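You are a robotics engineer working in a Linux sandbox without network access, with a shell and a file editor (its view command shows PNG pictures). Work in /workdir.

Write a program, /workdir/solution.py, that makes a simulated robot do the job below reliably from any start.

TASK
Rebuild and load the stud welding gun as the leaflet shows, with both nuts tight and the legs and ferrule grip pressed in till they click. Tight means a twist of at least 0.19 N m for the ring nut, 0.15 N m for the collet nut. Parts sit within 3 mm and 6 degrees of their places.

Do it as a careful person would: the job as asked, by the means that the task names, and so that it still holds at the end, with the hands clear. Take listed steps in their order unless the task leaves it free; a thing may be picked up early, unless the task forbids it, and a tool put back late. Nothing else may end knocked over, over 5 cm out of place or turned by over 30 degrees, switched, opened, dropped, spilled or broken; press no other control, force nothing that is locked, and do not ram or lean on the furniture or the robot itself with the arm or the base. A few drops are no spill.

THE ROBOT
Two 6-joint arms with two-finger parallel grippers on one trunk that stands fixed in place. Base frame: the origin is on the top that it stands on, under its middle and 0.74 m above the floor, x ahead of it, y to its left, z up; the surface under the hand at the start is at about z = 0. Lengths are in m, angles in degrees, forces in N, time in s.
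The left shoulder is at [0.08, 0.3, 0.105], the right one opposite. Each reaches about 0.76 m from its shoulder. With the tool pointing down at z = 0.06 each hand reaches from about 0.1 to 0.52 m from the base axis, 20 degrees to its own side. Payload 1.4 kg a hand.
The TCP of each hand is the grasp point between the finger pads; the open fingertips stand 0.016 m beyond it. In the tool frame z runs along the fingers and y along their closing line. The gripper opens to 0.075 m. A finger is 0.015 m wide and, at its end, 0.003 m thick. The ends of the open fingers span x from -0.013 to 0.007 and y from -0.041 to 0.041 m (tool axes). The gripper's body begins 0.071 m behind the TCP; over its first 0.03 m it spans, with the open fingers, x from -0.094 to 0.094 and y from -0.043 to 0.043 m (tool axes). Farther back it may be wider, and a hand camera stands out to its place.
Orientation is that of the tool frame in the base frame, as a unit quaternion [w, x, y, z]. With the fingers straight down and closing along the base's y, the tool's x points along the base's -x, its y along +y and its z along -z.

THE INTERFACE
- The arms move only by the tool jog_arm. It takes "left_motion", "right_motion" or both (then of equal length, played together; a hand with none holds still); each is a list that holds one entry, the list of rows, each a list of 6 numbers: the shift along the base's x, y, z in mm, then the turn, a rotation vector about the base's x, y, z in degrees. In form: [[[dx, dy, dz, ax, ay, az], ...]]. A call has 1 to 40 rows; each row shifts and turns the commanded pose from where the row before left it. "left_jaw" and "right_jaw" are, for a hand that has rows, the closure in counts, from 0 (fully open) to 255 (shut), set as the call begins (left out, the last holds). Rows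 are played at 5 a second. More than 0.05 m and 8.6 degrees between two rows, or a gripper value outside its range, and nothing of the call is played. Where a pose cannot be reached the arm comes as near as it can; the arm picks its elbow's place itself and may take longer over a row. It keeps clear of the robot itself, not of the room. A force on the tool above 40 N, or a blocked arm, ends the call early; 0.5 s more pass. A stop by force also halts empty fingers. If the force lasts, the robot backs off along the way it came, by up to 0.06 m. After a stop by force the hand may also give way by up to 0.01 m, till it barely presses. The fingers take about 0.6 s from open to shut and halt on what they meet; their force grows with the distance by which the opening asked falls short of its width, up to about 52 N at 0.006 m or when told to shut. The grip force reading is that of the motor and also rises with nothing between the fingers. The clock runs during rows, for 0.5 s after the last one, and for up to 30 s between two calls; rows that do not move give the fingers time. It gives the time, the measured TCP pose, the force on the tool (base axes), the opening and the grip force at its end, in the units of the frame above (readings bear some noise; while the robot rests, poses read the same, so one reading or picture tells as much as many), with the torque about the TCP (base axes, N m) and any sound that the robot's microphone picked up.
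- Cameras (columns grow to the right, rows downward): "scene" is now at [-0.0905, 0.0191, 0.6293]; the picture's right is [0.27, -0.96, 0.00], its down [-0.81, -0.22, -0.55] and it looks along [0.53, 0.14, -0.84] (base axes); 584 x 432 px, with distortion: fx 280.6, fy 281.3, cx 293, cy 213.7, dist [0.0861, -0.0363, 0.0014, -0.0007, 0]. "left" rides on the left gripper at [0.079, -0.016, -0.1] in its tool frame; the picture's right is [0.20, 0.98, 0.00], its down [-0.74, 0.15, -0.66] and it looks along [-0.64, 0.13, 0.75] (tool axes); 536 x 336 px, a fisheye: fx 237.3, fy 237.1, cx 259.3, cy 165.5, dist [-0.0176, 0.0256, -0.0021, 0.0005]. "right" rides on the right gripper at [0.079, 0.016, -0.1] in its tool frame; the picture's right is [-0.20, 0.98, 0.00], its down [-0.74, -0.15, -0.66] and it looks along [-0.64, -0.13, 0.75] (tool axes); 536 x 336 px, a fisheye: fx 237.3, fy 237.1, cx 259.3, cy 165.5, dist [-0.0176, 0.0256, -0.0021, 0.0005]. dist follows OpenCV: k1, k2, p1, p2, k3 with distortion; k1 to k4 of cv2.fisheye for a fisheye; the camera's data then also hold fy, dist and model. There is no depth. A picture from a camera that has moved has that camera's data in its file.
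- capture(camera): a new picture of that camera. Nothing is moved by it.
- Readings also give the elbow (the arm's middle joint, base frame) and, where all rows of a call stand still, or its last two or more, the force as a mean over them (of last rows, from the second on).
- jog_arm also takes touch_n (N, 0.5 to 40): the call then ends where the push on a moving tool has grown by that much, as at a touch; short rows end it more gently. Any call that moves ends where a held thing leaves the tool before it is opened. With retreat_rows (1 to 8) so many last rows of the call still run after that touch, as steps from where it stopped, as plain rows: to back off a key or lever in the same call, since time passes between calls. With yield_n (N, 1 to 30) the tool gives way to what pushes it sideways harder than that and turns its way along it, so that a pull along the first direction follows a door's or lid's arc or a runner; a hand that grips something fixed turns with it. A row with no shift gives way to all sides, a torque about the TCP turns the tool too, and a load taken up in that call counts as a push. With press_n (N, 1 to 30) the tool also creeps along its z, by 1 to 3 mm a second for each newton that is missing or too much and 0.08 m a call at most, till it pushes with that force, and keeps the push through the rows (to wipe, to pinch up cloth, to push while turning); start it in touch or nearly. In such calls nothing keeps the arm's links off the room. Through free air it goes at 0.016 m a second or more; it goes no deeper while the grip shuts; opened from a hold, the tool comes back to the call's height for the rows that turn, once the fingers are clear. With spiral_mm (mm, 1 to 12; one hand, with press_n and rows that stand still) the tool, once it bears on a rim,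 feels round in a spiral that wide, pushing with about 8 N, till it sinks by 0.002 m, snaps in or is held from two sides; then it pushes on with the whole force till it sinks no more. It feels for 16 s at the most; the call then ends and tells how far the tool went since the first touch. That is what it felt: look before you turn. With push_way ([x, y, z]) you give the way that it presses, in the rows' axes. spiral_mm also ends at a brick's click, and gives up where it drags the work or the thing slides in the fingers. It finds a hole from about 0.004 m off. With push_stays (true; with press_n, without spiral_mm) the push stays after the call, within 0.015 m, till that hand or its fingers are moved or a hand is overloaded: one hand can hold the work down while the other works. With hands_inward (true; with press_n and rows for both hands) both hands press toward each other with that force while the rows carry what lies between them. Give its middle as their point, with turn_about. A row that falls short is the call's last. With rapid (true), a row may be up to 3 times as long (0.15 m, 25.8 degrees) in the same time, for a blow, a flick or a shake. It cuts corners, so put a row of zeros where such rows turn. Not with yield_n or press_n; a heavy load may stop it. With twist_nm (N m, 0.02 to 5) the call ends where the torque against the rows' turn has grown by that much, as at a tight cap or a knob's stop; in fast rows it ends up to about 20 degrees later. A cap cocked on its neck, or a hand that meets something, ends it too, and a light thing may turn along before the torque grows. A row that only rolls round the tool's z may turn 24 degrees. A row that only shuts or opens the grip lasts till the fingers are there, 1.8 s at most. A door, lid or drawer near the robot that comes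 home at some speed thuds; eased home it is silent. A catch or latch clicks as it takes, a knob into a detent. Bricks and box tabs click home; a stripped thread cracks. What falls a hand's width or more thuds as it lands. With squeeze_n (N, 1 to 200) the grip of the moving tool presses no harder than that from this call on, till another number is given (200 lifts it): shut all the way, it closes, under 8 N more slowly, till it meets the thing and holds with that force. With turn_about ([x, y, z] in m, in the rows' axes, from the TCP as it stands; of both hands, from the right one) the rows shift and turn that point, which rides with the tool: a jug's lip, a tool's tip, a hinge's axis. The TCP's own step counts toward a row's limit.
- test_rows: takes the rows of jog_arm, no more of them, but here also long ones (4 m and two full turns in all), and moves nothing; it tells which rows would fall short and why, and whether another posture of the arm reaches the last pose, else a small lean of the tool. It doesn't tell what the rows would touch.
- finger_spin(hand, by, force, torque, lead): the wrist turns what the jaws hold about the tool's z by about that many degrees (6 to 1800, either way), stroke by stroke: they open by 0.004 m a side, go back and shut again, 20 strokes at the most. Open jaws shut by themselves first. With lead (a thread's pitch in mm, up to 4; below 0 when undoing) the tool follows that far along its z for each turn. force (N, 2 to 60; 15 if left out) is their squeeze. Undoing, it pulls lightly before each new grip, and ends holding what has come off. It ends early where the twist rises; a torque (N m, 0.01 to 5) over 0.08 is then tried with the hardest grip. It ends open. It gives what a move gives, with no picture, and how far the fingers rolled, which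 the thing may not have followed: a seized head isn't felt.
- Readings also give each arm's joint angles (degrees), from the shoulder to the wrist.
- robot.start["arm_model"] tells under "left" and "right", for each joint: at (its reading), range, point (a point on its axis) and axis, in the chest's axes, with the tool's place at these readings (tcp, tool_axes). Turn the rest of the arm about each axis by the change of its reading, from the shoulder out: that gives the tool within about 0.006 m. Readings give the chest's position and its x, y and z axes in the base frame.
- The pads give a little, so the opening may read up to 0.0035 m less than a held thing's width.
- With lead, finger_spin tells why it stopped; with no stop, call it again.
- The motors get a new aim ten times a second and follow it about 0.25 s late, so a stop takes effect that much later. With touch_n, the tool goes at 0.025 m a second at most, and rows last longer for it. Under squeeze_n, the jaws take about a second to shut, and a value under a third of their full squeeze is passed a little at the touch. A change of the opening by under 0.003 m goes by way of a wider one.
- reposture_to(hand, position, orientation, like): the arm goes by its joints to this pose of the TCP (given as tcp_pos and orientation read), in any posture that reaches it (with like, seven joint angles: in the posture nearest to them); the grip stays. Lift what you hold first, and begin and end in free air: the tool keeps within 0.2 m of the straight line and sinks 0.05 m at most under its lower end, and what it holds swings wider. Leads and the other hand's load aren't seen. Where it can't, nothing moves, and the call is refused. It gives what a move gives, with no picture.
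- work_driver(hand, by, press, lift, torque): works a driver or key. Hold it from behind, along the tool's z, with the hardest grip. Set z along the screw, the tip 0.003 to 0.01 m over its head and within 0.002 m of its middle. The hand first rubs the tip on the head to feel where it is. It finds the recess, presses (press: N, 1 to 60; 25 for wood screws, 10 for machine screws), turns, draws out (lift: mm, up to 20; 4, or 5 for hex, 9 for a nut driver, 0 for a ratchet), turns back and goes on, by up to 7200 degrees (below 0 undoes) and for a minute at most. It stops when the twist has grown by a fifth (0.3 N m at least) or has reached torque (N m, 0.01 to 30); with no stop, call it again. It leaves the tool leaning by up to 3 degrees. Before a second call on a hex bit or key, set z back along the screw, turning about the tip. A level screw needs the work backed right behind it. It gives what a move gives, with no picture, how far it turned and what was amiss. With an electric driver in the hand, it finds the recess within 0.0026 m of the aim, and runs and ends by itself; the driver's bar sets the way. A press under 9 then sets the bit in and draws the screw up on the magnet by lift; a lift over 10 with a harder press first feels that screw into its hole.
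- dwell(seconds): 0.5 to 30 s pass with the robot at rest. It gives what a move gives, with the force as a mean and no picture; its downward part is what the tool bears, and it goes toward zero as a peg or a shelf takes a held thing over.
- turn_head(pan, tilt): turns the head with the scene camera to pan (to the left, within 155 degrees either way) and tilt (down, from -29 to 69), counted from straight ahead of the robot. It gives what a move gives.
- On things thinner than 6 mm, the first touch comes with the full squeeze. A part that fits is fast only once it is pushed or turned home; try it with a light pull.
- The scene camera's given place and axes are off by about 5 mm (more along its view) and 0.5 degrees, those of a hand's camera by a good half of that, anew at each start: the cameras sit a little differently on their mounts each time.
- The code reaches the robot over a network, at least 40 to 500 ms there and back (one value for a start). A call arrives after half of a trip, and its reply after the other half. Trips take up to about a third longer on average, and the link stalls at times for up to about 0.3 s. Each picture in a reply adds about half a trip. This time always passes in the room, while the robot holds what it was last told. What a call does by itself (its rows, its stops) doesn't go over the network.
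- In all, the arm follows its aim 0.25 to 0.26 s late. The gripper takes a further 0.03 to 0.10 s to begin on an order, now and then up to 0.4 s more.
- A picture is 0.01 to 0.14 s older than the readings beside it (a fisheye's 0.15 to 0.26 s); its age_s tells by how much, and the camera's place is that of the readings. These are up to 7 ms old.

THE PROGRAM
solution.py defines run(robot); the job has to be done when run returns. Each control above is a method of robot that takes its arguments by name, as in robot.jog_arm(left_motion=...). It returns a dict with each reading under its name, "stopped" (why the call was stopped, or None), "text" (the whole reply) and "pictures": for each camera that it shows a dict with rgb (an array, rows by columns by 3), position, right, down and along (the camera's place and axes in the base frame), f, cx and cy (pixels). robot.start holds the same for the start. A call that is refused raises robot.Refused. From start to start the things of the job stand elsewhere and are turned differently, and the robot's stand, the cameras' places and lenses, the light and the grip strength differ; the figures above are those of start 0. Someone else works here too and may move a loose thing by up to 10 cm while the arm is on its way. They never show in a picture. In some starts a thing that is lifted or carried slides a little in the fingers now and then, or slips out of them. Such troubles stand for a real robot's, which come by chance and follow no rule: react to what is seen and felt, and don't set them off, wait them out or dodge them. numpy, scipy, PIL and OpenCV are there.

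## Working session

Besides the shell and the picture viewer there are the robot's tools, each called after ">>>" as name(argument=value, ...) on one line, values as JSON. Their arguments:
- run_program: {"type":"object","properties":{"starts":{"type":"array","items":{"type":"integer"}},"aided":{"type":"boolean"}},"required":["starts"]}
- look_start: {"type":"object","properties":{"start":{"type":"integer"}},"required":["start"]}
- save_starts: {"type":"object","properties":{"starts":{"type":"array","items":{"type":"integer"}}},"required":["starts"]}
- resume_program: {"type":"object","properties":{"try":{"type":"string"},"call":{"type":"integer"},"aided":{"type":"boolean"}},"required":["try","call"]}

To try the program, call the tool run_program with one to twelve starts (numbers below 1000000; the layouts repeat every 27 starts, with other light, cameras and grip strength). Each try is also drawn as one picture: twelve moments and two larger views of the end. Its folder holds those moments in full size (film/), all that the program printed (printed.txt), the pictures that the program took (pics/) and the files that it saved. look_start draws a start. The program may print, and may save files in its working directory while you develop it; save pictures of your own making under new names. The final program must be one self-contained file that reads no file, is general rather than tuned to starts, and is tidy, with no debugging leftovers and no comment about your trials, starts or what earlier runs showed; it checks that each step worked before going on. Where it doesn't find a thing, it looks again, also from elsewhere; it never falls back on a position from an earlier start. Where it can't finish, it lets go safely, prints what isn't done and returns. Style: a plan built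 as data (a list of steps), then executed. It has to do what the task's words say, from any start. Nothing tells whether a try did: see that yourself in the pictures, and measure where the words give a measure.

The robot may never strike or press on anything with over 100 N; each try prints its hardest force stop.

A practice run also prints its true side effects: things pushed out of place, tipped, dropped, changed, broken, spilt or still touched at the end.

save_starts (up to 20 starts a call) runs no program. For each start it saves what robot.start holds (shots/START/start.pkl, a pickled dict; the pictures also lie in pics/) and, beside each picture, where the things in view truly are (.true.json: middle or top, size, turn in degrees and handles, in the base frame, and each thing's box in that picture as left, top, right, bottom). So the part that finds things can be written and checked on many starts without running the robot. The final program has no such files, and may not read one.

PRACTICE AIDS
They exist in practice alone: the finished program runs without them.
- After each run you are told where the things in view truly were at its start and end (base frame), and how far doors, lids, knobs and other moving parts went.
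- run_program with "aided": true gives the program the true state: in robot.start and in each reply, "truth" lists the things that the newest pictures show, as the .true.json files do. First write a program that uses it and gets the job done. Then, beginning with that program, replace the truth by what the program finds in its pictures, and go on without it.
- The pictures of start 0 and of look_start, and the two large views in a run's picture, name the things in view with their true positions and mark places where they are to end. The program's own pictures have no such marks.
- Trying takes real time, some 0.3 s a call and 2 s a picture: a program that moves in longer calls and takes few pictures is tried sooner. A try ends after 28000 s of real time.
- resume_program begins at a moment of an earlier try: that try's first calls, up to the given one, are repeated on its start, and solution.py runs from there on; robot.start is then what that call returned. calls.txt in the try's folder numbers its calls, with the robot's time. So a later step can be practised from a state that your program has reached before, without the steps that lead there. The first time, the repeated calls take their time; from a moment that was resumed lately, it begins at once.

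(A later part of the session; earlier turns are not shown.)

```bash
cd /workdir && cat src/sight.py src/space.py src/world.py src/grasps.py
```

```text
from arm import *

# ---------------------------------------------------------------- measuring in pictures

FIXED = [1e-3] * 6


def upright(mm, degrees=0.0):
    """The doubt about something that is known to stand on the table."""
    return [mm, mm, 0.15, 0.1, 0.1, max(degrees, 1e-3)]


class Body(Frame):
    """A rigid thing with a known shape; it counts only once it has been found."""

    def __init__(self, belief, name, shape, T=None):
        super().__init__(belief, np.eye(4) if T is None else T, FIXED)
        self.name, self.shape, self.found = name, shape, T is not None
        corners = np.concatenate([solid.corners for solid in shape])
        self.low, self.high = corners.min(0), corners.max(0)
        self.middle, self.radius = (self.low + self.high) / 2, norm(self.high - self.low) / 2

    def put(self, T, sigma, parent=None):
        super().put(T, sigma, parent)
        self.found = True

    def distance(self, points):
        local = apply(inv(self.pose), points)
        gaps = np.linalg.norm(np.maximum(np.maximum(self.low - local, local - self.high), 0), axis=1)
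        near = np.flatnonzero(gaps < 90)
        gaps[near] = np.min([solid.distance(local[near]) for solid in self.shape], axis=0)
        return gaps


class View:
    """One picture, and the measuring of bodies by their edges in it."""

    def __init__(self, world, name, picture):
        self.world, self.name, self.picture = world, name, picture
        self.camera = world.cameras[name]
        self.hands = {side: hand_shape(side, arm.width) for side, arm in world.arms.items()}
        self.balls = np.concatenate([np.concatenate(arm_balls(arm.wrist, arm.joints)[:6])
                                     for side, arm in world.arms.items() if side != name])

    def in_front(self, body=None):
        """All shapes that may hide the body, with their poses in the camera."""
        back = inv(self.camera.pose)
        others = [other for other in self.world.bodies if other.found and other is not body]
        if body is not None:
            middle = apply(back @ body.pose, body.middle)
            ray, reach = unit(middle), norm(middle) + body.radius

            def crosses(other):
                centre = apply(back @ other.pose, other.middle)
                return norm(centre - ray * np.clip(centre @ ray, 0, reach)) < other.radius + body.radius

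            others = filter(crosses, others)
        return ([(other.shape, back @ other.pose) for other in others]
                + [(shape, back @ self.world.arms[side].pose) for side, shape in self.hands.items()]
                + [([Balls(self.balls)], back)])

    def fit(self, shape, predicted, doubt, covers):
        """The pose near the predicted one that lays the shape on the picture's edges."""
        outline = Outline(self.picture, shape, predicted, covers)
        if len(outline) < 12:
            return None
        T, flow = predicted, outline.flow(predicted)
        if np.einsum("nij,jk,nik->", flow, doubt, flow) / len(outline) > 1:
            T = predicted @ twist(outline.search(predicted, doubt)[0])
        for i, blur in enumerate((1.5, 1.2, 1.0, 0.8, 0.8)):
            if i % 2 == 0 and T is not predicted:
                outline = Outline(self.picture, shape, T, covers)
                if len(outline) < 12:
                    return None
            weights, values, trust = outline.equations(T, blur)
            values = values + weights @ untwist(inv(predicted) @ T)
            error = doubt @ weights.T @ np.linalg.solve(weights @ doubt @ weights.T + np.eye(6), values)
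            T = predicted @ twist(error)
        return Fit(T, weights, values, trust, outline)

    def find(self, body, extra=0):
        T = self.world.belief.relative(self.camera, body)[0]
        return self.fit(body.shape, T, self.world.belief.doubt(self.camera, body) + extra, self.in_front(body))

    def measure(self, body, least=0.33):
        """Sharpens the belief with the body's edges; tells whether it was seen where expected."""
        fit = self.find(body) if body.found else None
        if fit is None or fit.trust < least:
            return False
        self.world.belief.fuse(self.camera, body, fit.weights, fit.values)
        return True

    def measure_fingers(self):
        belief, wrist = self.world.belief, self.camera.parent
        fit = self.fit(self.hands[self.name], inv(self.camera.local), belief.doubt(self.camera, wrist), [])
        if fit is not None and fit.trust > 0.3:
            belief.fuse(self.camera, wrist, fit.weights, fit.values)


@dataclass
class Fit:
    pose: np.ndarray
    weights: np.ndarray
    values: np.ndarray
    trust: float
    outline: Outline


def arm_balls(wrist, q, tool_balls=None):
    """For each link, and for the tool, its balls in the base frame at joint angles (..., 6)."""
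    poses = link_poses(wrist.side, q + wrist.offsets[:6])
    groups = []
    for i, balls in enumerate([*LINK_BALLS, *([] if tool_balls is None else [tool_balls])]):
        balls, T = np.asarray(balls, float), poses[..., i, :, :]
        centres = balls[:, :3] @ np.swapaxes(T[..., :3, :3], -1, -2) + T[..., None, :3, 3] + wrist.offsets[6:]
        groups.append(np.concatenate([centres, np.broadcast_to(balls[:, 3:], centres.shape[:-1] + (1,))], -1))
    return groups
from sight import *

# ---------------------------------------------------------------- keeping clear


def ball_gaps(a, b):
    """The smallest gap between the balls a (n, i, 4) and b (n or 1, j, 4)."""
    squares = ((a[..., :3] ** 2).sum(-1)[:, :, None] + (b[..., :3] ** 2).sum(-1)[:, None]
               - 2 * a[..., :3] @ np.swapaxes(b[..., :3], 1, 2))
    return (np.sqrt(squares.clip(0)) - a[:, :, None, 3] - b[:, None, :, 3]).min((1, 2))


def load_balls(body, T):
    """Balls that enclose a body held at T in the tool."""
    size = body.high - body.low
    axis = int(size.argmax())
    radius = np.sort(size)[1] / 2
    steps = np.linspace(radius * 0.6, size[axis] - radius * 0.6, int(size[axis] / radius)) - size[axis] / 2
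    centres = body.middle + steps[:, None] * np.eye(3)[axis]
    return np.column_stack([apply(T, centres), np.full(len(steps), radius * 1.1)])


def outline_balls(arm, q):
    """For joint angles (n, 6) the balls that roughly enclose the arm down to its fingertips."""
    hand = np.vstack([body_balls(arm.side)[-4:], (-66, 0, -80, 48), (-20, 0, -75, 50), (-10, 0, -35, 48), (0, 0, 0, 40)])
    return np.concatenate(arm_balls(arm.wrist, np.nan_to_num(q), hand), 1)


class Space:
    """The room that one arm has, with its fingers open so wide and a load in them."""

    KEEP_OUT = box((-48, 48), (-106, 106), (0, 55))

    def __init__(self, world, arm, width, load=None, ignore=(), alone=False):
        self.arm, self.alone = arm, alone
        fine = np.vstack([finger_balls(width), *([] if load is None else [load_balls(*load)])])
        self.tool, self.fine = np.vstack([body_balls(arm.side), fine]), len(fine)
        self.bodies = [body for body in world.bodies
                       if body.found and body not in ignore and not isinstance(body.parent, Wrist)]
        other = world.other(arm)
        self.other = outline_balls(other, other.joints[None])[:, :len(LINK_BALLS[0]) if alone else None]

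    def gaps(self, q):
        """For joint angles (n, 6): the gap of the fingers and load, that of all else, and the lowest height."""
        groups = arm_balls(self.arm.wrist, np.nan_to_num(q), self.tool)
        balls, hand = np.concatenate(groups[1:], 1), np.concatenate(groups[3:], 1)
        flat, bulk = balls.reshape(-1, 4), hand[:, :-self.fine]
        near = (np.min([body.distance(flat[:, :3]) for body in self.bodies], 0) - flat[:, 3]).reshape(len(q), -1)
        heights = hand[..., 2] - hand[..., 3]
        feet = np.min([self.KEEP_OUT.distance(bulk[..., :3].reshape(-1, 3) - SHOULDER[side] * [1, 1, 0])
                       for side in SIDES], 0).reshape(len(q), -1) - bulk[..., 3]
        rest = [near[:, :-self.fine].min(1), heights[:, :-self.fine].min(1), feet.min(1) + 10,
                ball_gaps(hand, np.concatenate(groups[:2], 1)) + 8,
                ball_gaps(balls, self.other) - (25 if self.alone else 42), joint_room(self.arm.side, q) * 8]
        return near[:, -self.fine:].min(1), np.min(rest, 0), heights.min(1)

    def room(self, q, floor=45):
        """The gap on the way: that to anything, or to what may stand unseen on the table."""
        fine, rest, lowest = self.gaps(q)
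        return np.minimum(np.minimum(fine, rest), lowest - floor)

    def path(self, goal, wanted):
        """Joint angles that lead from where the arm is to the goal, or None."""
        ends = np.array([self.arm.joints, goal])
        scale = np.array([1.0, 1, 1, 0.6, 0.45, 0.25])
        spare = self.room(ends) - 2

        def free(a, b):
            q = np.array(between(a, b, 1.6 / scale))
            away = np.linalg.norm((q[:, None] - ends) * scale, axis=2)
            needed = np.minimum(wanted, (spare + 0.7 * away).min(1))
            return all((self.room(q[i]) >= needed[i]).all() for i in (slice(len(q) // 2 % 5, None, 5), slice(None)))

        def grow(tree, target):
            nodes, parents = tree
            i = int(np.linalg.norm((np.array(nodes) - target) * scale, axis=1).argmin())
            for q in between(nodes[i], target, 14 / scale):
                if not free(nodes[i], q):
                    return None
                nodes.append(q)
                parents.append(i)
                i = len(nodes) - 1
            return i

        def branch(tree, i):
            return [tree[0][i]] + (branch(tree, tree[1][i]) if i else [])

        if free(*ends):
            return list(ends)
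        rng = np.random.default_rng(1)
        trees = ([ends[0]], [0]), ([ends[1]], [0])
        for turn in range(600):
            a, b = trees[turn % 2], trees[1 - turn % 2]
            share = rng.uniform()
            target = share * ends[0] + (1 - share) * ends[1] + rng.normal(size=6) * (10 + turn / 15) * [1, 1, 1, 1, .5, .5]
            size = len(a[0])
            grow(a, target.clip(*LIMITS[self.arm.side]))
            met = grow(b, a[0][-1]) if len(a[0]) > size else None
            if met is not None:
                way = branch(a, len(a[0]) - 1)[::-1] + branch(b, met)[1:]
                return self.shortened(way[::-1] if turn % 2 else way, free)
        return None

    @staticmethod
    def shortened(way, free):
        short = [0]
        while short[-1] < len(way) - 1:
            short.append(next(j for j in range(len(way) - 1, short[-1], -1)
                              if j == short[-1] + 1 or free(way[short[-1]], way[j])))
        return [way[i] for i in short]


def paced(side, corners):
    """Rows of joint angles along a path's legs, slower where each leg begins and ends."""
    rows = []
    for a, b in zip(corners, corners[1:]):
        poses = forward(side, np.linspace(a, b, 9))
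        length = np.linalg.norm(np.diff(poses[:, :3, 3], axis=0), axis=1).sum()
        turn = sum(norm(rotvec(inv(A) @ B)) for A, B in zip(poses, poses[1:]))
        t = np.array(between(0.0, 1.0, 1 / max(length / 26, turn / 5.5, np.abs(b - a).max() / 6, 2)))
        rows += list(a + (b - a) * (t - 0.11 * np.sin(2 * np.pi * t))[:, None])
    return rows
from space import *

# ---------------------------------------------------------------- the bench and what stands on it


@dataclass
class Kind:
    """A kind of part. It is held across width, with the fingertips at one of tips over its foot."""
    shape: list
    height: float
    width: float
    tips: tuple
    squeeze: float = 45
    period: float = 0


KINDS = {
    "plunge spring": Kind(SPRING, 22, 17.3, (12, 15.5), 25),
    "gun piston": Kind(PISTON, 58, 17.6, (36,), period=90),
    "ring nut": Kind(RING_NUT, 16, 47, (3,)),
    "dust bellows": Kind(BELLOWS, 21, 29.5, (5,), 25),
    "stud collet": Kind(COLLET, 38, 11.4, (21,), 35),
    "collet nut": Kind(COLLET_NUT, 16, 26, (3,)),
    "long weld stud": Kind(STUD, 50, 7.2, (26,)),
    "first gun leg": Kind(LEG, 118, 9.6, (36, 62, 84)),
    "second gun leg": Kind(LEG, 118, 9.6, (36, 62, 84)),
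    "foot plate": Kind(FOOT_PLATE, 11, 39.3, (1.8,), period=180),
    "ferrule grip": Kind(GRIP, 20, 30, (12.3,)),
    "ceramic ferrule": Kind(FERRULE, 16, 16.6, (7.5,), 20),
}
IN_RACK = {"long weld stud": (0, 0, 4), "first gun leg": (0, -50, 4), "second gun leg": (0, -100, 4)}


class Part(Body):
    def __init__(self, belief, name):
        self.kind = KINDS[name]
        super().__init__(belief, name, self.kind.shape)
        self.seat = None

    def seat_at(self, T, gun):
        self.seat = T
        self.put(T, FIXED, gun)

    def lose(self):
        """Keeps only where the part was last known to be."""
        self.put(self.pose, FIXED)
        self.found, self.seat = False, None

    def sway(self):
        """Allows for the play that a fitted part has."""
        self.put(self.seat, [0.7, 0.7, 0.3, 0.8, 0.8, 1], self.parent)


class World:
    def __init__(self, robot):
        self.belief = Belief()
        self.rig = Rig(robot, self.belief)
        self.arms = self.rig.arms
        pictures = {name: Picture(data) for name, data in robot.start["pictures"].items()}
        self.cameras = {"scene": Frame(self.belief, pictures["scene"].given, [4, 4, 6, 0.45, 0.45, 0.45])}
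        for side, arm in self.arms.items():
            mount = inv(read_pose(robot.start, side)) @ pictures[side].given
            self.cameras[side] = Frame(self.belief, mount, [2, 2, 3.5, 0.3, 0.3, 0.3], arm.wrist)
        self.gun, self.rack, self.leaflet, self.wall = (
            Body(self.belief, *entry) for entry in
            (("gun body", GUN), ("rack", RACK), ("leaflet", LEAFLET), ("wall", BACK_WALL)))
        self.parts = {name: Part(self.belief, name) for name in KINDS}
        own = [Body(self.belief, "mast", MAST, np.eye(4))]
        own += [Body(self.belief, "arm foot", ARM_FOOT, pose(SHOULDER[side] * [1, 1, 0])) for side in SIDES]
        self.fixtures = [self.gun, self.rack, self.leaflet, self.wall, *own]
        self.bodies = [*self.fixtures, *self.parts.values()]
        self.setbacks = 0
        self.first_views = {name: View(self, name, picture) for name, picture in pictures.items()}
        for side in SIDES:
            self.first_views[side].measure_fingers()

    def other(self, arm):
        return self.arms[SIDES[arm.side == "left"]]

    def look(self, camera):
        """Takes a picture and finds the camera's true place from the fixtures that it shows."""
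        view = View(self, camera, self.rig.picture(camera))
        if camera in SIDES:
            view.measure_fingers()
        for fixture in sorted((self.gun, self.rack), key=lambda body: norm(body.position - view.camera.position)):
            view.measure(fixture)
        return view
from world import *

# ---------------------------------------------------------------- choosing how to hold a part


def holding(tip, yaw, pitch):
    """The tool's pose in the frame of a part whose foot lies tip below the fingertips."""
    R = pointing(yaw, pitch)
    on_axis = R @ (1 + 2.5 * np.clip(pitch / 22, -1, 1), 0, 15.6 - max(pitch - 30, 0) * 0.12)
    lowest = min((R @ (x, 0, 15.6))[2] for x in (-4.5, 7.5))
    return pose((-on_axis[0], -on_axis[1], tip - lowest), R)


def grasps_of(kind):
    """The poses of the tool in a part's frame that may hold it, and what each costs."""
    yaws = {0: [0], 90: np.arange(0, 90, 15), 180: np.arange(-30, 31, 10)}[kind.period]
    found = [(holding(tip, yaw, pitch), 4 * i + (yaw / 25) ** 2 * (kind.period == 180))
             for i, tip in enumerate(kind.tips) for yaw in yaws for pitch in range(-15, 61, 5)]
    return tuple(np.array(column) for column in zip(*found))


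def spins(kind, T):
    """The poses that are the same as T for a part of this kind."""
    return np.array([T @ pose(R=rot_z(a)) for a in np.arange(0, 360, kind.period or 10)])


def posture_costs(space, tools, rise=0, draw=0, spare=2.5):
    """What it costs to have the hand on the way to each tool pose, from rise above and draw behind it."""
    side, shares = space.arm.side, np.linspace(0, 1, 5 if rise else 1)
    ways = tools.reshape(-1, 1, 4, 4).repeat(len(shares), 1)
    across, along = ways[:, 0, :3, 1], ways[:, 0, :3, 2]
    ways[..., :3, 3] += shares[:, None] * (rise * UP - draw * along)[:, None]
    q = space.arm.wrist.joints_for(ways)
    ahead = np.cross(across, UP)
    pitch = np.arctan2((along * ahead).sum(1), -along[:, 2]) / RAD
    outward = unit((ways[:, 0, :3, 3] - SHOULDER[side]) * [1, 1, 0])
    yaw = np.arccos((unit(ahead) * outward).sum(1).clip(-1, 1)) / RAD
    stretch = np.nan_to_num(-q[..., 2].min(1) - 35).clip(0)
    room = joint_room(side, q).min(1)
    costs = (((pitch - 10) / 20) ** 2 + (yaw / 45) ** 2 + (across[:, 2] / 0.15) ** 2 + (stretch / 8) ** 2
             + ((9 - room).clip(0) / 2.2) ** 2)
    costs[(room < max(spare, 0.7)) | (stretch > 34 - 2 * spare) | (costs > 65 - 8 * spare)] = np.inf
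    reached = np.flatnonzero(np.isfinite(costs))
    for start in range(0, len(reached), 60):
        i = reached[start:start + 60]
        fine, rest, lowest = (gap.reshape(len(i), -1) for gap in space.gaps(q[i].reshape(-1, 6)))
        fine, rest = (fine - 3 * shares).min(1), rest.min(1)
        clear = (fine > 0.6 * spare - 1) & (rest > 3 * spare - 2.5) & (lowest.min(1) > 0.4 * spare - 1)
        costs[i] += np.where(clear, 40 / (fine + 2).clip(1) + 140 / (rest + 5).clip(1), np.inf)
    return costs.reshape(tools.shape[:-2])


@dataclass
class Place:
    """A pose of a part in a frame (None is the table); the hand comes from rise above and draw behind."""
    frame: Body
    local: np.ndarray
    rise: float = 8
    draw: float = 42

    @property
    def pose(self):
        return self.local if self.frame is None else self.frame.pose @ self.local

    def way_out(self, tool):
        return self.rise * UP - self.draw * tool[:3, 2]


def present_place(part):
    """Where a part is; from the rack or the gun it has to be drawn straight up."""
    if part.parent is None:
        return Place(None, part.pose)
    return Place(None, part.pose, max(part.kind.height - part.kind.tips[0] + 25, 45), 0)


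def hold_costs(world, part, arm, place, grasps, opening, spare=2.5):
    """For each grasp the cost of holding the part at the place, and the best of its equal poses there."""
    space = Space(world, arm, part.kind.width + opening, ignore=[part], alone=True)
    poses = spins(part.kind, place.pose)
    costs = posture_costs(space, poses[:, None] @ grasps, place.rise, place.draw, spare)
    return costs.min(0), poses[costs.argmin(0)]


def free_spots(world, part):
    """A few places on the table, clear of all other things, where the part can be put down."""
    grid = np.array([(x, y, 0.0) for x in range(140, 441, 30) for y in range(-300, 301, 30)])
    gaps = np.min([body.distance(grid + 5 * UP) for body in world.bodies if body.found and body is not part], 0)
    worth = np.minimum(gaps - part.radius, 80) - np.linalg.norm(grid - (240, 0, 0), axis=1) / 8
    worth[gaps < part.radius + 25] = -np.inf
    spots = []
    while len(spots) < 4 and np.isfinite(worth.max()):
        spots.append(grid[worth.argmax()])
        worth[np.linalg.norm(grid - spots[-1], axis=1) < 110] = -np.inf
    yaws = range(0, 180, 45) if part.kind.period == 180 else [0]
    return [Place(None, pose(spot, rot_z(yaw))) for spot in spots for yaw in yaws]


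@dataclass
class Move:
    """One carry of a part: the arm, how wide it opens, the tool's pose at both ends, and the place reached."""
    cost: float
    arm: Arm
    width: float
    tool: np.ndarray
    end: np.ndarray
    place: Place


def next_move(world, part, seat):
    """The first move of the best route to the seat: straight there, or by way of a free spot."""
    grasps, base = grasps_of(part.kind)

    def options(place, opening, spare):
        return {arm: hold_costs(world, part, arm, place, grasps, opening, spare) for arm in world.arms.values()}

    def carry(here, there, place):
        moves = []
        for arm, (costs, poses) in here.items():
            total = costs + there[arm][0] + base
            i = int(total.argmin())
            moves.append(Move(total[i], arm, part.kind.width + opening, poses[i] @ grasps[i],
                              there[arm][1][i] @ grasps[i], place))
        return min(moves, key=lambda move: move.cost)

    for spare, opening in ((2.5, 12), (1, 8), (0, 6)):
        start, end = options(present_place(part), opening, spare), options(seat, 7, max(spare, 1.5))
        best = carry(start, end, seat)
        for stop in free_spots(world, part) if best.cost > 36 and part.name not in IN_RACK else ():
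            midway = options(stop, 12, 2.5)
            move = carry(start, midway, stop)
            move.cost += carry(midway, end, seat).cost + 14
            best = min(best, move, key=lambda move: move.cost)
        if np.isfinite(best.cost):
            return best
    raise Trouble(f"no arm can bring the {part.name} to its place")
```

```bash
cd /workdir && cat src/handling.py src/search.py src/fitting.py
```

```text
from grasps import *

# ---------------------------------------------------------------- getting there and looking

SIGHT_LINE = rot_y(-27) @ UP


def travel(world, arm, goal, width=None):
    """Takes the arm, with its load, clear of everything to a true pose of the tool."""
    q = arm.joints_along([goal])[0]
    load = None if arm.load is None else (arm.load, arm.load.local)
    space = Space(world, arm, max(arm.width, width or 0), load)
    unsure = np.sqrt(np.trace(world.belief.doubt(None, arm.wrist)[:3, :3]))
    way = space.path(q, 22 + unsure) or space.path(q, 10 + unsure / 2)
    if way is None:
        raise Trouble(f"no free way for the {arm.side} arm")
    arm.must_follow(paced(arm.side, way), **({} if width is None else dict(width=width, squeeze_n=200)))


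def park(world, arm):
    """Draws the arm back to its own side, high over the table."""
    outward = 1 if arm.side == "left" else -1
    q = np.array([(outward * turn, -35.0, 5, -12, 0, 0) for turn in (15, 35, 55, 0)])
    room = Space(world, arm, arm.FULL_WIDTH, alone=True).room(q)
    travel(world, arm, arm.wrist.true(q[room.clip(None, 45).argmax()]))


def viewpoints(world, arm, target, pitches, distances):
    """Poses of the tool whose camera has the target just clear of the fingertips, and their costs."""
    mount = world.cameras[arm.side].local[:3, 3]
    turns = [pointing(yaw, pitch) for yaw in range(0, 360, 12) for pitch in pitches]
    tools = np.array([pose(target - R @ (far * SIGHT_LINE + mount), R) for R in turns for far in distances])
    space = Space(world, arm, arm.FULL_WIDTH, alone=True)
    costs = posture_costs(space, tools)
    tools, costs = tools[np.isfinite(costs)], costs[np.isfinite(costs)]
    q = arm.wrist.joints_for(tools)
    eyes = tools[:, :3, :3] @ mount + tools[:, :3, 3]
    screens = [(body.shape, shifted(body.pose, -target)) for body in world.fixtures if body.found]
    costs += 30 * hidden(eyes - target, screens) + np.abs(q - arm.joints).max(1) / 40
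    return tools, costs + (30 - space.room(q)).clip(0) / 2


def stand_by(world, arm, busy):
    """Puts the arm where its camera sees the gun from the side, clear of the other hand's poses busy."""
    tools, costs = viewpoints(world, arm, apply(world.gun.pose, 165 * UP), (10, 25, 40, 55), (270, 330, 400, 470))
    other = world.other(arm)
    stops = other.wrist.joints_for(np.array(busy))
    way = np.concatenate([np.linspace(a, b, 4) for a, b in zip([other.joints, *stops], stops)])[1:]
    gaps = ball_gaps(outline_balls(arm, arm.wrist.joints_for(tools)), outline_balls(other, way).reshape(1, -1, 4))
    sight = unit((world.gun.position - tools[:, :3, 3]) * [1, 1, 0])
    costs += (80 + 25 * min(world.setbacks, 3) - gaps).clip(0) / 2 + 8 * (sight @ np.cross(busy[-1][:3, 1], UP)) ** 2
    costs += np.linalg.norm(tools[:, :2, 3] - world.gun.position[:2], axis=1) / 40
    best = tools[costs.argmin()]
    if norm(best[:3, 3] - arm.pose[:3, 3]) > 15:
        travel(world, arm, best, arm.FULL_WIDTH)


# ---------------------------------------------------------------- taking and leaving parts

SLID = np.array([2.5, 0.05, 2.5, 0.1, 6, 3])


def headroom(part, tool):
    """How far the fingertips have to rise from a grasp to be over the part."""
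    top = apply(part.pose, np.concatenate([solid.corners for solid in part.shape]))[:, 2].max()
    return top - apply(tool, (1.5, 0, 15.6))[2] + 5


def contact(part):
    """In the frame of a held part: the middle of the pads, with z up the part and y across the pads."""
    tool = inv(part.local)
    across = unit(tool[:3, 1] * [1, 1, 0])
    height = np.clip(apply(tool, (1.5, 0, 10))[2], 0, part.kind.height)
    return pose(height * UP, np.column_stack([np.cross(across, UP), across, UP]))


def centre_in_fingers(part):
    """Takes in that flat pads hold a round part midway between them, with its axis along their faces."""
    at, axis = apply(part.local, contact(part)[:3, 3]), part.local[:3, 2]
    centred = shifted(turned(part.local, np.cross(axis, axis * [1, 0, 1]) / RAD, at), [0, -at[1], 0])
    part.tie(part.parent, centred, [1e3, 0.15, 1e3, 0.3, 1e3, 1e3], contact(part))


def spans(arm, part):
    return -4 < arm.width - part.kind.width < 2.5


def check_width(arm, part):
    if not spans(arm, part):
        raise Trouble(f"the {part.name} is not between the fingers")


def close_on(arm, part):
    arm.grip(part.kind.squeeze)
    check_width(arm, part)
    part.ride(arm.wrist)
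    arm.load, part.seat = part, None
    part.loosen([0.4, 3, 0.4, 2, 1.0, 1.5], contact(part))
    centre_in_fingers(part)


def check_hold(view, part):
    """Measures a held part, allowing for its having slid in the fingers."""
    belief = view.world.belief
    fits = [(view.find(part, spread(slid, contact(part))), slid) for slid in (SLID, 3 * SLID)]
    fit, slid = max(fits, key=lambda found: found[0].trust - found[1][0] / 100 if found[0] else -1)
    if fit is None or fit.trust < 0.3:
        raise Trouble(f"the {part.name} is not seen in the fingers")
    expected = fit.weights @ belief.doubt(view.camera, part) @ fit.weights.T + np.eye(6)
    if fit.values @ np.linalg.solve(expected, fit.values) > 20:
        part.loosen(slid, contact(part))
    belief.fuse(view.camera, part, fit.weights, fit.values)


def take(world, part, move):
    """Grips the part where it is and lifts it, unless it is in the gun already."""
    arm, grasp, planned = move.arm, inv(part.pose) @ move.tool, part.position
    way, support = present_place(part).way_out(move.tool), part.parent
    clear = min(headroom(part, move.tool) / way[2], 0.9)

    def over(share):
        return shifted(part.pose @ grasp, share * way)

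    def sight():
        if not world.look(arm.side).measure(part):
            part.lose()
            raise Trouble(f"the {part.name} is not where it was")

    def retreat():
        if arm.load is None:
            arm.open_to(move.width)
            arm.glide(over(1), 6, free=False)

    travel(world, arm, over(1), move.width)
    if support is None:
        part.loosen(upright(4, 4 * bool(part.kind.period)), pose(R=part.pose[:3, :3].T))
    sight()
    if norm(part.position - planned) > 12:
        raise Trouble(f"the {part.name} has moved")
    with undone_by(retreat):
        arm.glide(over(clear), 6)
        sight()
        arm.settle(over(clear), 1.8, tries=2)
        arm.glide(over(0.02), 4)
        world.look(arm.side).measure(part)
        arm.settle(over(0), 0.8, tries=3)
        close_on(arm, part)
    if support is not world.gun:
        arm.glide(shifted(arm.pose, way * min(1, 40 / norm(way))), 5)
    check_width(arm, part)
    check_hold(world.look(arm.side), part)


def let_go(arm, part, support):
    arm.relax()
    part.ride(support)
    arm.load = None
    arm.open_to(part.kind.width + 7)


def backed_off(arm, tool, distance):
    """The pose from drawing the open fingers away in their own plane, as steeply as the arm can."""
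    back = np.cross(UP, tool[:3, 1])
    goals = np.array([shifted(tool, distance * (np.cos(slope) * UP + np.sin(slope) * back))
                      for slope in np.arange(0, 80, 15) * RAD])
    return goals[joint_room(arm.side, arm.wrist.joints_for(goals)).clip(None, 2).argmax()]


def set_down(world, arm, places):
    """Puts the held part down on the table, at the best of the places."""
    part = arm.load
    grasp = inv(part.local)[None]
    options = [(*hold_costs(world, part, arm, place, grasp, 8, 0.5), place) for place in places]
    costs, poses, place = min(options, key=lambda option: option[0][0])
    if not np.isfinite(costs[0]):
        raise Trouble(f"there is no room to put the {part.name} down")
    way = place.way_out(poses[0] @ grasp[0])
    travel(world, arm, shifted(poses[0] @ grasp[0], way))
    check_hold(world.look(arm.side), part)
    arm.glide(shifted(poses[0] @ inv(part.local), 6 * UP), 6)
    arm.glide(shifted(poses[0] @ inv(part.local), -1.5 * UP), 2, free=False, push=arm.give(-UP, point=part.position))
    let_go(arm, part, None)
    part.put(poses[0], FIXED)
    part.loosen(upright(3, 3 * bool(part.kind.period)), pose(R=part.pose[:3, :3].T))
    arm.glide(shifted(arm.pose, way), 6)
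    if not world.look(arm.side).measure(part):
        part.lose()
from handling import *


def locate(world, part):
    raise Trouble("lost")
from search import *

# ---------------------------------------------------------------- fitting a part into the gun


@dataclass
class Gate:
    """The height of a part's foot where it has to go into (way 1) or over (way -1) other parts, or the gun."""
    height: float
    way: int
    hosts: tuple


def into(height, *hosts):
    return Gate(height, 1, hosts)


def over(height, *hosts):
    return Gate(height, -1, hosts)


def seen_seated(world, part, seat):
    """Looks with both hands for the part at its seat in the gun or above it; tells whether it is there."""
    part.put(shifted(seat, UP), [1, 1, 3, 1.5, 1.5, 2], world.gun)
    if not any([world.look(side).measure(part) for side in SIDES]):
        part.lose()
        return False
    miss = inv(seat) @ part.local
    return norm(miss[:2, 3]) < 2.5 and miss[2, 3] < 1.8 and lean(miss) < 5


@dataclass
class Fitting:
    """A part goes down through its gates to rest (mm over the table) at (0, y) of the gun.

    It is let go drop above that, or pressed in till it clicks."""
    name: str
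    rest: float
    gates: list
    y: float = 0
    yaw: float = 0
    click: bool = False
    drop: float = 0

    def __str__(self):
        return f"fitting the {self.name}"

    def place(self, world):
        height = self.rest + self.drop
        return Place(world.gun, pose((0, self.y, height), rot_z(self.yaw)), self.gates[0].height - height + 14, 0)

    def fetch(self, world, part, place):
        """Gets the part into a hand that can bring it to its place, by way of the table if need be."""
        for _ in range(4):
            if isinstance(part.parent, Wrist):
                arm = world.arms[part.parent.side]
                costs, poses = hold_costs(world, part, arm, place, inv(part.local)[None], 7, 0)
                if np.isfinite(costs[0]):
                    return arm, poses[0]
                set_down(world, arm, free_spots(world, part))
            if not part.found:
                locate(world, part)
            move = next_move(world, part, place)
            stand_by(world, world.other(move.arm), [move.tool, move.end])
            take(world, part, move)
            if move.place is not place:
                set_down(world, move.arm, [move.place])
        raise Trouble(f"no hand gets a good hold of the {part.name}")

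    def do(self, world):
        part = world.parts[self.name]
        Insertion(world, part, self, *self.fetch(world, part, self.place(world))).run()


class Insertion:
    """Guides a held part through its gates, watched by the cameras of both hands."""

    def __init__(self, world, part, fitting, arm, goal):
        self.world, self.part, self.fitting, self.arm = world, part, fitting, arm
        self.yaw = bearing((inv(world.gun.pose) @ goal)[:, 0])
        self.gate = fitting.gates[0]

    @property
    def hosts(self):
        return [self.world.parts[name] for name in self.gate.hosts]

    @property
    def height(self):
        return apply(inv(self.world.gun.pose), self.part.position)[2]

    @property
    def engaged(self):
        x, y, z = apply(inv(self.world.gun.pose), self.part.position)
        return np.hypot(x, y - self.fitting.y) < 6 and z < self.fitting.gates[0].height + 8

    def tool(self, height, aside=(0, 0, 0), tilt=(0, 0, 0)):
        """The tool's pose that puts the part's foot so high on the axis of the gate."""
        gun = self.world.gun.pose
        axes = [inv(gun) @ host.pose for host in self.hosts] or [pose((0, self.fitting.y, 0))]
        points = np.array([T[:3, 3] + T[:3, 2] * (self.gate.height - T[2, 3]) / T[2, 2] for T in axes])
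        yaw = self.yaw + (wrap(bearing(points[0] - points[1]) - self.yaw, 180) if len(points) == 2 else 0)
        goal = shifted(gun @ pose((*points.mean(0)[:2], height), rot_z(yaw)), aside)
        return turned(goal, tilt, goal[:3, 3]) @ inv(self.part.local)

    def inspect(self, disturbed=True):
        check_width(self.arm, self.part)
        if disturbed:
            self.part.loosen([0.4, 0.05, 0.4, 0.1, 1.5, 0.7], contact(self.part))
            for host in self.hosts:
                host.sway()
        for arm in self.arm, self.world.other(self.arm):
            view = self.world.look(arm.side)
            if arm is self.arm:
                check_hold(view, self.part)
            else:
                view.measure(self.part)
            for host in self.hosts:
                view.measure(host)

    def move_to(self, height, force=0.0, mm=2.0):
        push = self.arm.give(-force * UP, point=self.part.position)
        self.arm.glide(self.tool(height), mm, 2, push=push, free=False)

    def line_up(self):
        arm, level = self.arm, self.gate.height
        stand_by(self.world, self.world.other(arm), [self.tool(level)])
        travel(self.world, arm, self.tool(level + 14))
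        self.inspect()
        arm.glide(self.tool(level + 6), 3)
        self.inspect(disturbed=False)
        arm.settle(self.tool(level + 4), 0.5, self.part.local[:3, 3], tries=2)

    def go_straight(self):
        if self.height > self.gate.height + 12:
            self.move_to(self.gate.height + 4, mm=4)
        self.move_to(self.gate.height - 4)

    def go_slanted(self, side):
        """Tips the part so that the rims overlap, drags it till they catch, and stands it up."""
        arm, level = self.arm, self.gate.height
        way = side * unit((self.part if self.part.kind.period == 180 else arm).pose[:3, 1] * [1, 1, 0])
        tilt = 5.5 * self.gate.way * np.cross(UP, way)
        for _ in range(2):
            arm.glide(self.tool(level + 4, -1.5 * way, tilt), 3, 3, free=False)
        arm.glide(self.tool(level - 1, -1.5 * way, tilt), 2, free=False)
        centred = arm.joints_along([self.tool(level - 1, tilt=tilt)])[0] + arm.bias
        arm.play([centred + arm.give(drag * way - 2.2 * UP, point=self.part.position)
                  for drag in np.linspace(0, 1.5, 7)])
        self.move_to(level - 5, 2)

    def enter(self, gate):
        self.gate = gate
        for attempt in range(7):
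            if attempt > 0:
                self.move_to(gate.height + 6, mm=3)
                self.inspect()
            self.go_slanted((-1) ** (attempt - 1)) if attempt % 3 else self.go_straight()
            if self.height > gate.height - 2.5:
                self.move_to(gate.height - 3, 2.5)
            if self.height < gate.height - 2.5:
                return
        raise Trouble(f"the {self.part.name} does not go in")

    def go_down(self):
        level = self.fitting.rest + self.fitting.drop
        for force in (0 if self.fitting.drop else 2, 4, 6):
            self.move_to(level, force, mm=3)
            if self.height < level + (5 if self.fitting.click else 1.8):
                return
        raise Trouble(f"the {self.part.name} sticks above its seat")

    def press_home(self):
        for force in (4, 7, 11, 15, 20):
            if "snap" not in self.world.rig.heard:
                self.move_to(self.fitting.rest - 1, force)
        if "snap" not in self.world.rig.heard:
            raise Trouble(f"the {self.part.name} did not click")

    def withdraw(self):
        if self.engaged and spans(self.arm, self.part):
            self.move_to(self.fitting.gates[0].height + 12, mm=3)

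    def run(self):
        world, arm, part, fitting = self.world, self.arm, self.part, self.fitting
        world.rig.heard.clear()
        with undone_by(self.withdraw):
            if not self.engaged:
                self.line_up()
            for gate in fitting.gates:
                if self.height > gate.height - 2.5:
                    self.enter(gate)
            self.go_down()
            if fitting.click:
                self.press_home()
        clear = headroom(part, arm.pose)
        let_go(arm, part, world.gun)
        arm.glide(backed_off(arm, arm.pose, max(clear + 3, 25)), 6, free=False)
        seat = pose((0, fitting.y, fitting.rest), rot_z(self.yaw))
        if fitting.rest + part.kind.height > BOSS_TOP and not seen_seated(world, part, seat):
            raise Trouble(f"the {part.name} is not in its seat")
        part.seat_at(seat, world.gun)
```

```bash
cd /workdir && cat src/screwing.py src/plan.py solution.py tmp/harness.py tmp/devworld.py tmp/ed.py tmp/stops.py tmp/show.py py
```

```text
from fitting import *

# ---------------------------------------------------------------- tightening a nut


@dataclass
class Tightening:
    """A nut is screwed down to rest (mm over the table), till it bears a twist (N m) well above needed."""
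    name: str
    rest: float
    pitch: float
    needed: float

    def __str__(self):
        return f"tightening the {self.name}"

    def do(self, world):
        Strokes(world, world.parts[self.name], self).run()


class Strokes:
    """Turns a nut clockwise about the gun's axis, with a new grip for each stroke."""

    YAWS = np.arange(-270, 271, 6)
    PUSH = 2.5

    def __init__(self, world, nut, tightening):
        self.world, self.nut, self.tightening = world, nut, tightening
        self.arm, self.slant, self.first, self.last = self.widest_stroke()
        self.yaw, self.turned, self.start = (self.first + self.last) / 2 + 18, 0.0, nut.seat[2, 3]

    def widest_stroke(self):
        found = []
        for arm in self.world.arms.values():
            space = Space(self.world, arm, self.nut.kind.width + 10, ignore=[self.nut], alone=True)
            for slant in range(0, 41, 5):
                tools = np.array([self.tool(yaw, slant, self.tightening.rest) for yaw in self.YAWS])
                free = np.isfinite(posture_costs(space, tools, 6, spare=3))
                ends = np.flatnonzero(np.diff(np.concatenate([[0], free, [0]]))).reshape(-1, 2)
                away = norm(arm.pose[:3, 3] - self.nut.position)
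                found += [(min(6 * (b - a), 220) - slant - away / 8, arm, slant, self.YAWS[b - 1], self.YAWS[a])
                          for a, b in ends if b - a > 5]
        if not found:
            raise Trouble(f"no arm has room to turn the {self.nut.name}")
        return max(found, key=lambda stroke: stroke[0])[1:]

    def height(self, turned):
        return max(self.start - turned / 360 * self.tightening.pitch, self.tightening.rest)

    def tool(self, yaw, slant, height):
        return self.world.gun.pose @ pose(height * UP) @ holding(self.nut.kind.tips[0], yaw, slant)

    def arc(self, to, step):
        """Joint angles that swing the hand round the axis from its present yaw."""
        return self.arm.joints_along([self.tool(yaw, self.slant, self.height(self.turned + max(self.yaw - yaw, 0)))
                                      for yaw in between(self.yaw, to, step)])

    def read_yaw(self):
        yaw = bearing(np.cross((inv(self.world.gun.pose) @ self.arm.pose)[:3, 1], UP))
        return self.yaw + wrap(yaw - self.yaw)

    def turn(self, to, step, **options):
        """Turns the gripped nut; tells whether it went without a stop."""
        push = self.arm.give(-self.PUSH * UP, point=self.nut.position)
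        done = self.arm.follow(self.arc(to, step), push=push, free=False, **options)
        before, self.yaw = self.yaw, (self.yaw + to) / 2
        self.yaw = self.read_yaw()
        self.turned += before - self.yaw
        return done

    def grip(self):
        self.world.look(self.arm.side)
        self.arm.settle(self.tool(self.yaw, self.slant, self.height(self.turned)), 1.0, tries=2)
        self.arm.grip(200)
        check_width(self.arm, self.nut)

    def release(self):
        self.arm.relax()
        self.arm.open_to(self.nut.kind.width + 10)

    def regrip(self):
        self.release()
        self.arm.must_follow(self.arc(self.first, 7.5))
        self.yaw = self.first
        self.grip()

    def wrench(self):
        """Leads the hand by a few degrees at a time, which bounds the twist; tells whether the nut is tight."""
        for nudge in range(14):
            if self.yaw < self.last + 6:
                self.regrip()
            self.turn(self.yaw - 5, 2.5, rest=2)
            twist_read = self.world.rig.reply[self.arm.side + "_ft_torque"][2]
            if twist_read > 2 * self.tightening.needed + 0.05:
                return True
            if nudge > 0 and twist_read < 0.15:
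                break
        return False

    def screw(self):
        expected = (self.start - self.tightening.rest) / self.tightening.pitch * 360
        for _ in range(int((expected + 900) / (self.first - self.last)) + 4):
            if self.yaw < self.last + 12:
                self.regrip()
            if not self.turn(self.last, 6, twist_nm=self.tightening.needed + 0.1) and self.wrench():
                return
        raise Trouble(f"the {self.nut.name} does not get tight")

    def leave(self):
        self.nut.seat_at(pose(self.height(self.turned) * UP), self.world.gun)
        self.release()
        self.arm.glide(backed_off(self.arm, self.arm.pose, 35), 6, free=False)

    def run(self):
        world, arm, nut, tightening = self.world, self.arm, self.nut, self.tightening
        busy = [self.tool(yaw, self.slant, self.start) for yaw in (self.first, self.last, self.yaw)]
        stand_by(world, world.other(arm), busy)
        travel(world, arm, backed_off(arm, busy[-1], 35), nut.kind.width + 10)
        world.look(arm.side)
        with undone_by(self.leave):
            arm.glide(self.tool(self.yaw, self.slant, self.start), 4)
            self.grip()
            self.screw()
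        self.leave()
        seat = pose(tightening.rest * UP)
        seated = seen_seated(world, nut, seat)
        nut.seat_at(seat if seated or not nut.found else pose(nut.local[2, 3] * UP), world.gun)
        if not seated:
            raise Trouble(f"the {nut.name} is not down on its seat")
from screwing import *

LEGS = ("first gun leg", "second gun leg")
PLAN = [
    Fitting("plunge spring", 90, [into(125)], drop=24),
    Fitting("gun piston", 112, [into(125)]),
    Fitting("ring nut", 119.7, [over(170, "gun piston"), over(159, "gun piston"), over(125)]),
    Tightening("ring nut", 115, 1.6, 0.19),
    Fitting("dust bellows", 131, [over(170, "gun piston"), over(159, "gun piston")]),
    Fitting("stud collet", 154, [into(170, "gun piston")]),
    Fitting("collet nut", 161.3, [over(192, "stud collet"), over(179, "stud collet"), over(170, "stud collet")]),
    Tightening("collet nut", 158, 1.1, 0.15),
    Fitting("long weld stud", 173, [into(192, "stud collet")]),
    Fitting("first gun leg", 90, [into(114)], y=LEG_SPAN, click=True),
    Fitting("second gun leg", 90, [into(114)], y=-LEG_SPAN, click=True),
    Fitting("foot plate", 194, [over(223, *LEGS), over(208, *LEGS)], yaw=90),
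    Fitting("ferrule grip", 194.5, [over(223, "long weld stud"), over(213, "foot plate"), into(205, "foot plate")], click=True),
    Fitting("ceramic ferrule", 205, [over(223, "long weld stud"), into(214.5, "ferrule grip")], drop=3),
]
ATTEMPTS = 6


def regroup(world):
    """After a trouble: finds out what the hands still hold, and makes room for a new attempt."""
    for arm in world.arms.values():
        arm.relax()
        if arm.load is not None and not spans(arm, arm.load):
            arm.load.lose()
            arm.load = None
    if world.setbacks > 1:
        for arm in world.arms.values():
            with suppress(Trouble):
                park(world, arm)


def carry_out(world, step):
    """Does one step of the plan, trying again after a trouble; tells whether it is done."""
    for world.setbacks in range(ATTEMPTS):
        try:
            if world.setbacks:
                regroup(world)
            step.do(world)
            return True
        except Trouble as trouble:
            print(f"While {step}: {trouble}.")
    return False
import sys
sys.path[:0]=['/workdir/tmp']
from harness import *
def locate(world,part):
    for arm in world.arms.values(): park(world,arm)
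    for c in ('left','right','scene'):
        world.look(c)
        ts=[t for t in STATE['truth'] if t['name'] in part.name]
        if ts:
            t=min(ts,key=lambda t:norm(np.array(t['centre'])*1000-part.position));print(' LOCATE',part.position.round(),t['centre'],t['foot_top_z'],t['tilt'],end='')
            if t['tilt']>8 or t['foot_top_z'][0]>0.002: raise SystemError('fell')
            return part.put(truths([t])[t['name']],upright(3,3*bool(part.kind.period)))
    raise SystemError('not in view')
fitting.locate=locate
@guarded
def run(robot):
    w=seeded(robot)
    for i,step in enumerate(PLAN):
        tag(step.name);print('\n%s t%d c%d'%(step.name,STATE['t'],STATE['calls']),end='')
        try:
            if not carry_out(w,step): return
        finally: w.look('scene');print('',brief(step.name),end='')
import sys,pickle,traceback,time,os
sys.path[:0]=['/workdir','/workdir/src','/workdir/tmp']
from devworld import *
import sight
np.set_printoptions(precision=2,suppress=True,linewidth=170)
LOG=[];STATE=dict(calls=0,tag='',truth=None,t=0)
class Spy:
    def __init__(s,robot): s._r=robot;s.Refused=robot.Refused;s.start=robot.start;STATE['truth']=robot.start.get('truth')
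    def __getattr__(s,k):
        def f(**kw):
            STATE['calls']+=1;r=getattr(s._r,k)(**kw)
            if r.get('truth'): STATE['truth']=r['truth']
            STATE['t']=r.get('time_s',STATE['t'])
            extra={k:v for k,v in r.items() if not any(x in k for x in ('tcp_pos','orientation','_force','mean force','torque','_width','joint angles','elbow','chest','head pan','time_s','text','pictures','truth','stopped','joints allow','stops so far','taken','pictures taken'))}
            st=(r.get('stopped') or '').replace('; the commanded pose is now the measured one','').replace(' (the readings are from after the stop)','')
            if (extra and list(extra.values())!=['snap']) or (st and 'torque grew' not in st): print(' [!',STATE['calls'],st,*[str(v)[:90] for v in extra.values()],end=']')
            return r
        return f
def hook(View):
    _init=View.__init__;_fit=View.fit;_find=View.find
    def init(s,world,name,picture):
        _init(s,world,name,picture)
        s.rec=dict(jpg=cv2.imencode('.png',picture.rgb,[cv2.IMWRITE_PNG_COMPRESSION,1])[1],data=(picture.given,picture.f,picture.c,picture.k,picture.fisheye),cam=name,tag=STATE['tag'],call=STATE['calls'],fits=[],t=STATE['t'],truth=STATE['truth'],
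            joints={k:a.joints for k,a in world.arms.items()},width={k:a.width for k,a in world.arms.items()},view=s);LOG.append(s.rec)
        if len(LOG)>1: freeze(LOG[-2])
        if len(LOG)>8: LOG[-4].pop('view',None)
    def fit(s,shape,predicted,doubt,covers):
        f=_fit(s,shape,predicted,doubt,covers)
        if f is not None: s.rec['fits'].append((getattr(s,'who','fingers'),f.trust,f.outline.project(f.pose)[0].astype(np.float32),untwist(inv(predicted)@f.pose),f.pose))
        s.who='fingers';freeze(s.rec,True);return f
    def find(s,body,*a,**k): s.who=body.name;return _find(s,body,*a,**k)
    View.__init__,View.fit,View.find=init,fit,find
def freeze(rec,keep=False):
    v=rec.get('view')
    if v is None: return
    if keep or 'camT' not in rec:
        rec['camT']=v.camera.pose;rec['mount']=v.camera.local;rec['poses']={b.name:b.pose for b in v.world.bodies if b.found};rec['wrists']={k:a.pose for k,a in v.world.arms.items()}
        rec['parents']={b.name:getattr(b.parent,'side',getattr(b.parent,'name',None)) for b in v.world.bodies if b.found}
hook(sight.View)
MOVES=[]
_follow=Arm.follow
def follow(s,path,push=0,free=True,**o):
    q0,a0,path=s.joints,s.aim,np.array(path);b,f=s.bias.copy(),s.friction.copy();r=_follow(s,path,push,free,**o)
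    MOVES.append(dict(side=s.side,q0=q0,a0=a0,path=path,q1=s.joints,a1=s.aim,push=push,free=free,done=r,bias=b,friction=f,tag=STATE['tag'],call=STATE['calls'],width=s.width));return r
Arm.follow=follow
def layout(robot):
    T=truths(robot.start['truth']);L=pickle.load(open('/workdir/tmp/layouts.pkl','rb'))
    return min(L.values(),key=lambda l:sum(norm(l[k][:2,3]-T[k][:2,3]) for k in T if k in l and 'leg' not in k))
def seeded(robot):
    w=World(Spy(robot));seed(w,layout(robot))
    for v in w.first_views.values():
        for b in (w.gun,w.rack): v.measure(b)
    return w
def truths(things):
    T={}
    for t in things:
        n=t['name']
        if n in T: n+='2'
        T[n]=pose([t['centre'][0]*1000,t['centre'][1]*1000,t['foot_top_z'][0]*1000],rot_z(t['yaw']))
    return T
def told(name):
    return [(t['centre'],t['foot_top_z'],t['tilt'],t['yaw']) for t in STATE['truth'] or [] if t['name'] in name]
def checkpoint(w,name,extra=None):
    r=w.rig.robot;w.rig.robot=None;fv=w.first_views;w.first_views=None;rep=w.rig.reply;w.rig.reply={k:v for k,v in rep.items() if k!='pictures'}
    pickle.dump((w,STATE['calls'],extra),open(f'cp_{name}.pkl','wb'));w.rig.robot=r;w.first_views=fv;print('== checkpoint',name,'call',STATE['calls'],'t',STATE['t'])
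def restore(robot,path):
    w,STATE['calls'],extra=pickle.load(open(path,'rb'));w.rig.robot=Spy(robot);return w,extra
def guarded(f):
    def run(robot):
        t=time.time()
        try: f(robot)
        except Exception: print(traceback.format_exc()[-1200:])
        for r in LOG: freeze(r);r.pop('view',None)
        pickle.dump(MOVES,open('moves.pkl','wb'));pickle.dump(LOG,open('log.pkl','wb'));print('real %.0f s cpu %.0f s'%(time.time()-t,time.process_time()))
    return run
def tag(t): STATE['tag']=t
import fitting,screwing,handling
def trace(cls,name,fmt):
    f=getattr(cls,name)
    def g(s,*a,**k):
        r=f(s,*a,**k);print(fmt(s,r,*a),end='');return r
    setattr(cls,name,g)
trace(Insertion,'go_straight',lambda s,r:' %g:%.1f'%(s.gate.height,s.height))
trace(Insertion,'go_slanted',lambda s,r,*a:'/%.1f'%s.height)
trace(Insertion,'go_down',lambda s,r:' d=%.1f'%s.height)
trace(Insertion,'press_home',lambda s,r:' click=%.1f'%s.height)
trace(Strokes,'wrench',lambda s,r:' %s sl%d %d..%d turned %d %s %.2f'%(s.arm.side,s.slant,s.first,s.last,s.turned,r,s.world.rig.reply[s.arm.side+'_ft_torque'][2]))
_seen=fitting.seen_seated
def seen(world,part,seat):
    r=_seen(world,part,seat);print(' seat',untwist(inv(seat)@part.local).round(1)[:5] if part.found else None,end='');return r
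fitting.seen_seated=screwing.seen_seated=seen
_hold=handling.check_hold
def hold(view,part):
    T=part.local;_hold(view,part);d=untwist(inv(contact(part))@inv(T)@part.local@contact(part))
    if norm(d[:3])>2 or norm(d[3:5])>4: print(' SLID',d.round(1),end='')
handling.check_hold=fitting.check_hold=hold
def brief(name):
    return ' '.join('(%d,%d z%d-%d t%d y%d)'%(c[0]*1000,c[1]*1000,z[0]*1000,z[1]*1000,t,y) for c,z,t,y in told([name.replace('first ','').replace('second ','')]))
from plan import *
import dev
NAMES={'first gun leg':'gun leg','second gun leg':'gun leg2'}
class Fake:
    Refused=ValueError
    def __init__(s,start): s.start=start
def seed(w,T,noise=2):
    rng=np.random.default_rng(0);n=lambda T,a=1:T@twist(np.r_[rng.normal(size=2)*noise,0,0,0,rng.normal()*a*(noise>0)])
    w.gun.put(n(T['gun'],.5),upright(4,1.5));w.rack.put(n(T['rack'],.5),upright(4,1.5));w.leaflet.put(T['leaflet'],upright(4,1));w.wall.put(T['gun']@pose([447,0,0]),FIXED)
    for name,b in w.parts.items():
        if name in IN_RACK: b.put(pose(IN_RACK[name]),[.5,.5,.3,1,1,1e-3],w.rack)
        else:
            if name in T: b.put(n(T[name],2),upright(4,5 if KINDS[name].period else 0))
def sub(f,a,b):
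    f='/workdir/src/'+f+'.py';s=open(f).read();assert s.count(a)==1,(f,a,s.count(a));open(f,'w').write(s.replace(a,b))
def cut(f,a,b,new):
    f='/workdir/src/'+f+'.py';s=open(f).read();assert s.count(a)==1,(f,a,s.count(a));i=s.index(a);j=len(s) if b is None else s.index(b,i+1);open(f,'w').write(s[:i]+new+s[j:])
from dev import *
from devworld import *
for d in sorted(glob.glob('runs/%s*'%sys.argv[1])):
    try: M=pickle.load(open(d+'/moves.pkl','rb'));L=load(d)
    except Exception as e: continue
    w=World(Fake(start(0)))
    for m in M:
        if m['free'] and not m['done']:
            e=m['path'][-1]-m['q1'];r=[r for r in L if r['call']<=m['call']][-1];side=m['side']
            off=r['wrists'][side][:3,3]-forward(side,r['joints'][side])[:3,3]
            print(d[5:],m['call'],side,m['tag'][:10],'q',m['q1'].round(),'miss',e.round(1),'n',len(m['path']),'bias',m['bias'].round(1),'tcp',forward(side,m['q1'])[:3,3].round())
import sys
from dev import *
def pic(r):
    p=Picture.__new__(Picture);p.rgb=r['rgb'];p.fisheye=r['data'][4];return p
def full(r):
    g,f,c,k,fe=r['data'];return Picture(dict(right=g[:3,0],down=g[:3,1],along=g[:3,2],position=g[:3,3]/1000,rgb=r['rgb'],f=f[0],fy=f[1],cx=c[0],cy=c[1],dist=k[:5 if not fe else 4],model='fisheye' if fe else None))
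def show(L,idx,cols=3,half=(100,75),out=600,dots=True,centre=None,path='/workdir/tmp/a.png'):
    ims=[]
    for i in idx:
        r=L[i];pts=[f[2] for f in r['fits'] if f[0]!='fingers'] if dots else []
        if r['cam']=='scene': im=overlay(pic(r),pts,centre=(292,216),half=(292,292*half[1]/half[0]),out=out,gain=1.3)
        else: im=overlay(pic(r),pts,centre=centre or (268,135),half=half,out=out,gain=1.3)
        ims.append(im)
    sheet(ims,cols,path,labels=['%d %s %s'%(i,L[i]['cam'],L[i]['tag']) for i in idx])
def table(L,idx=None):
    for i in idx or range(len(L)):
        r=L[i];print(i,r['cam'],r['tag'],r['call'],' '.join('%s:%.2f%s'%(f[0].split()[-1][:6],f[1],np.round(f[3],1).tolist() if f[0]!='fingers' and '-v' in sys.argv else '') for f in r['fits']))
if __name__=='__main__':
    a=[x for x in sys.argv[1:] if x[0]!='-'];run=glob.glob('/workdir/runs/%s*'%a[0])[0] if a and a[0]!='last' else None;L=load(run)
    idx=[j for x in a[1:] for j in (range(int(x.split(':')[0]),min(len(L),int(x.split(':')[1]))) if ':' in x else [int(x)])]
    if '-t' in sys.argv or not idx: table(L,idx)
    if idx: show(L,idx,dots='-n' not in sys.argv,**(dict(half=(260,165),out=620,centre=(260,166)) if '-w' in sys.argv else {}))
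#!/bin/bash
PYTHONPATH=$PYTHONPATH:/workdir:/workdir/src:/workdir/tmp exec python3 "$@"
```

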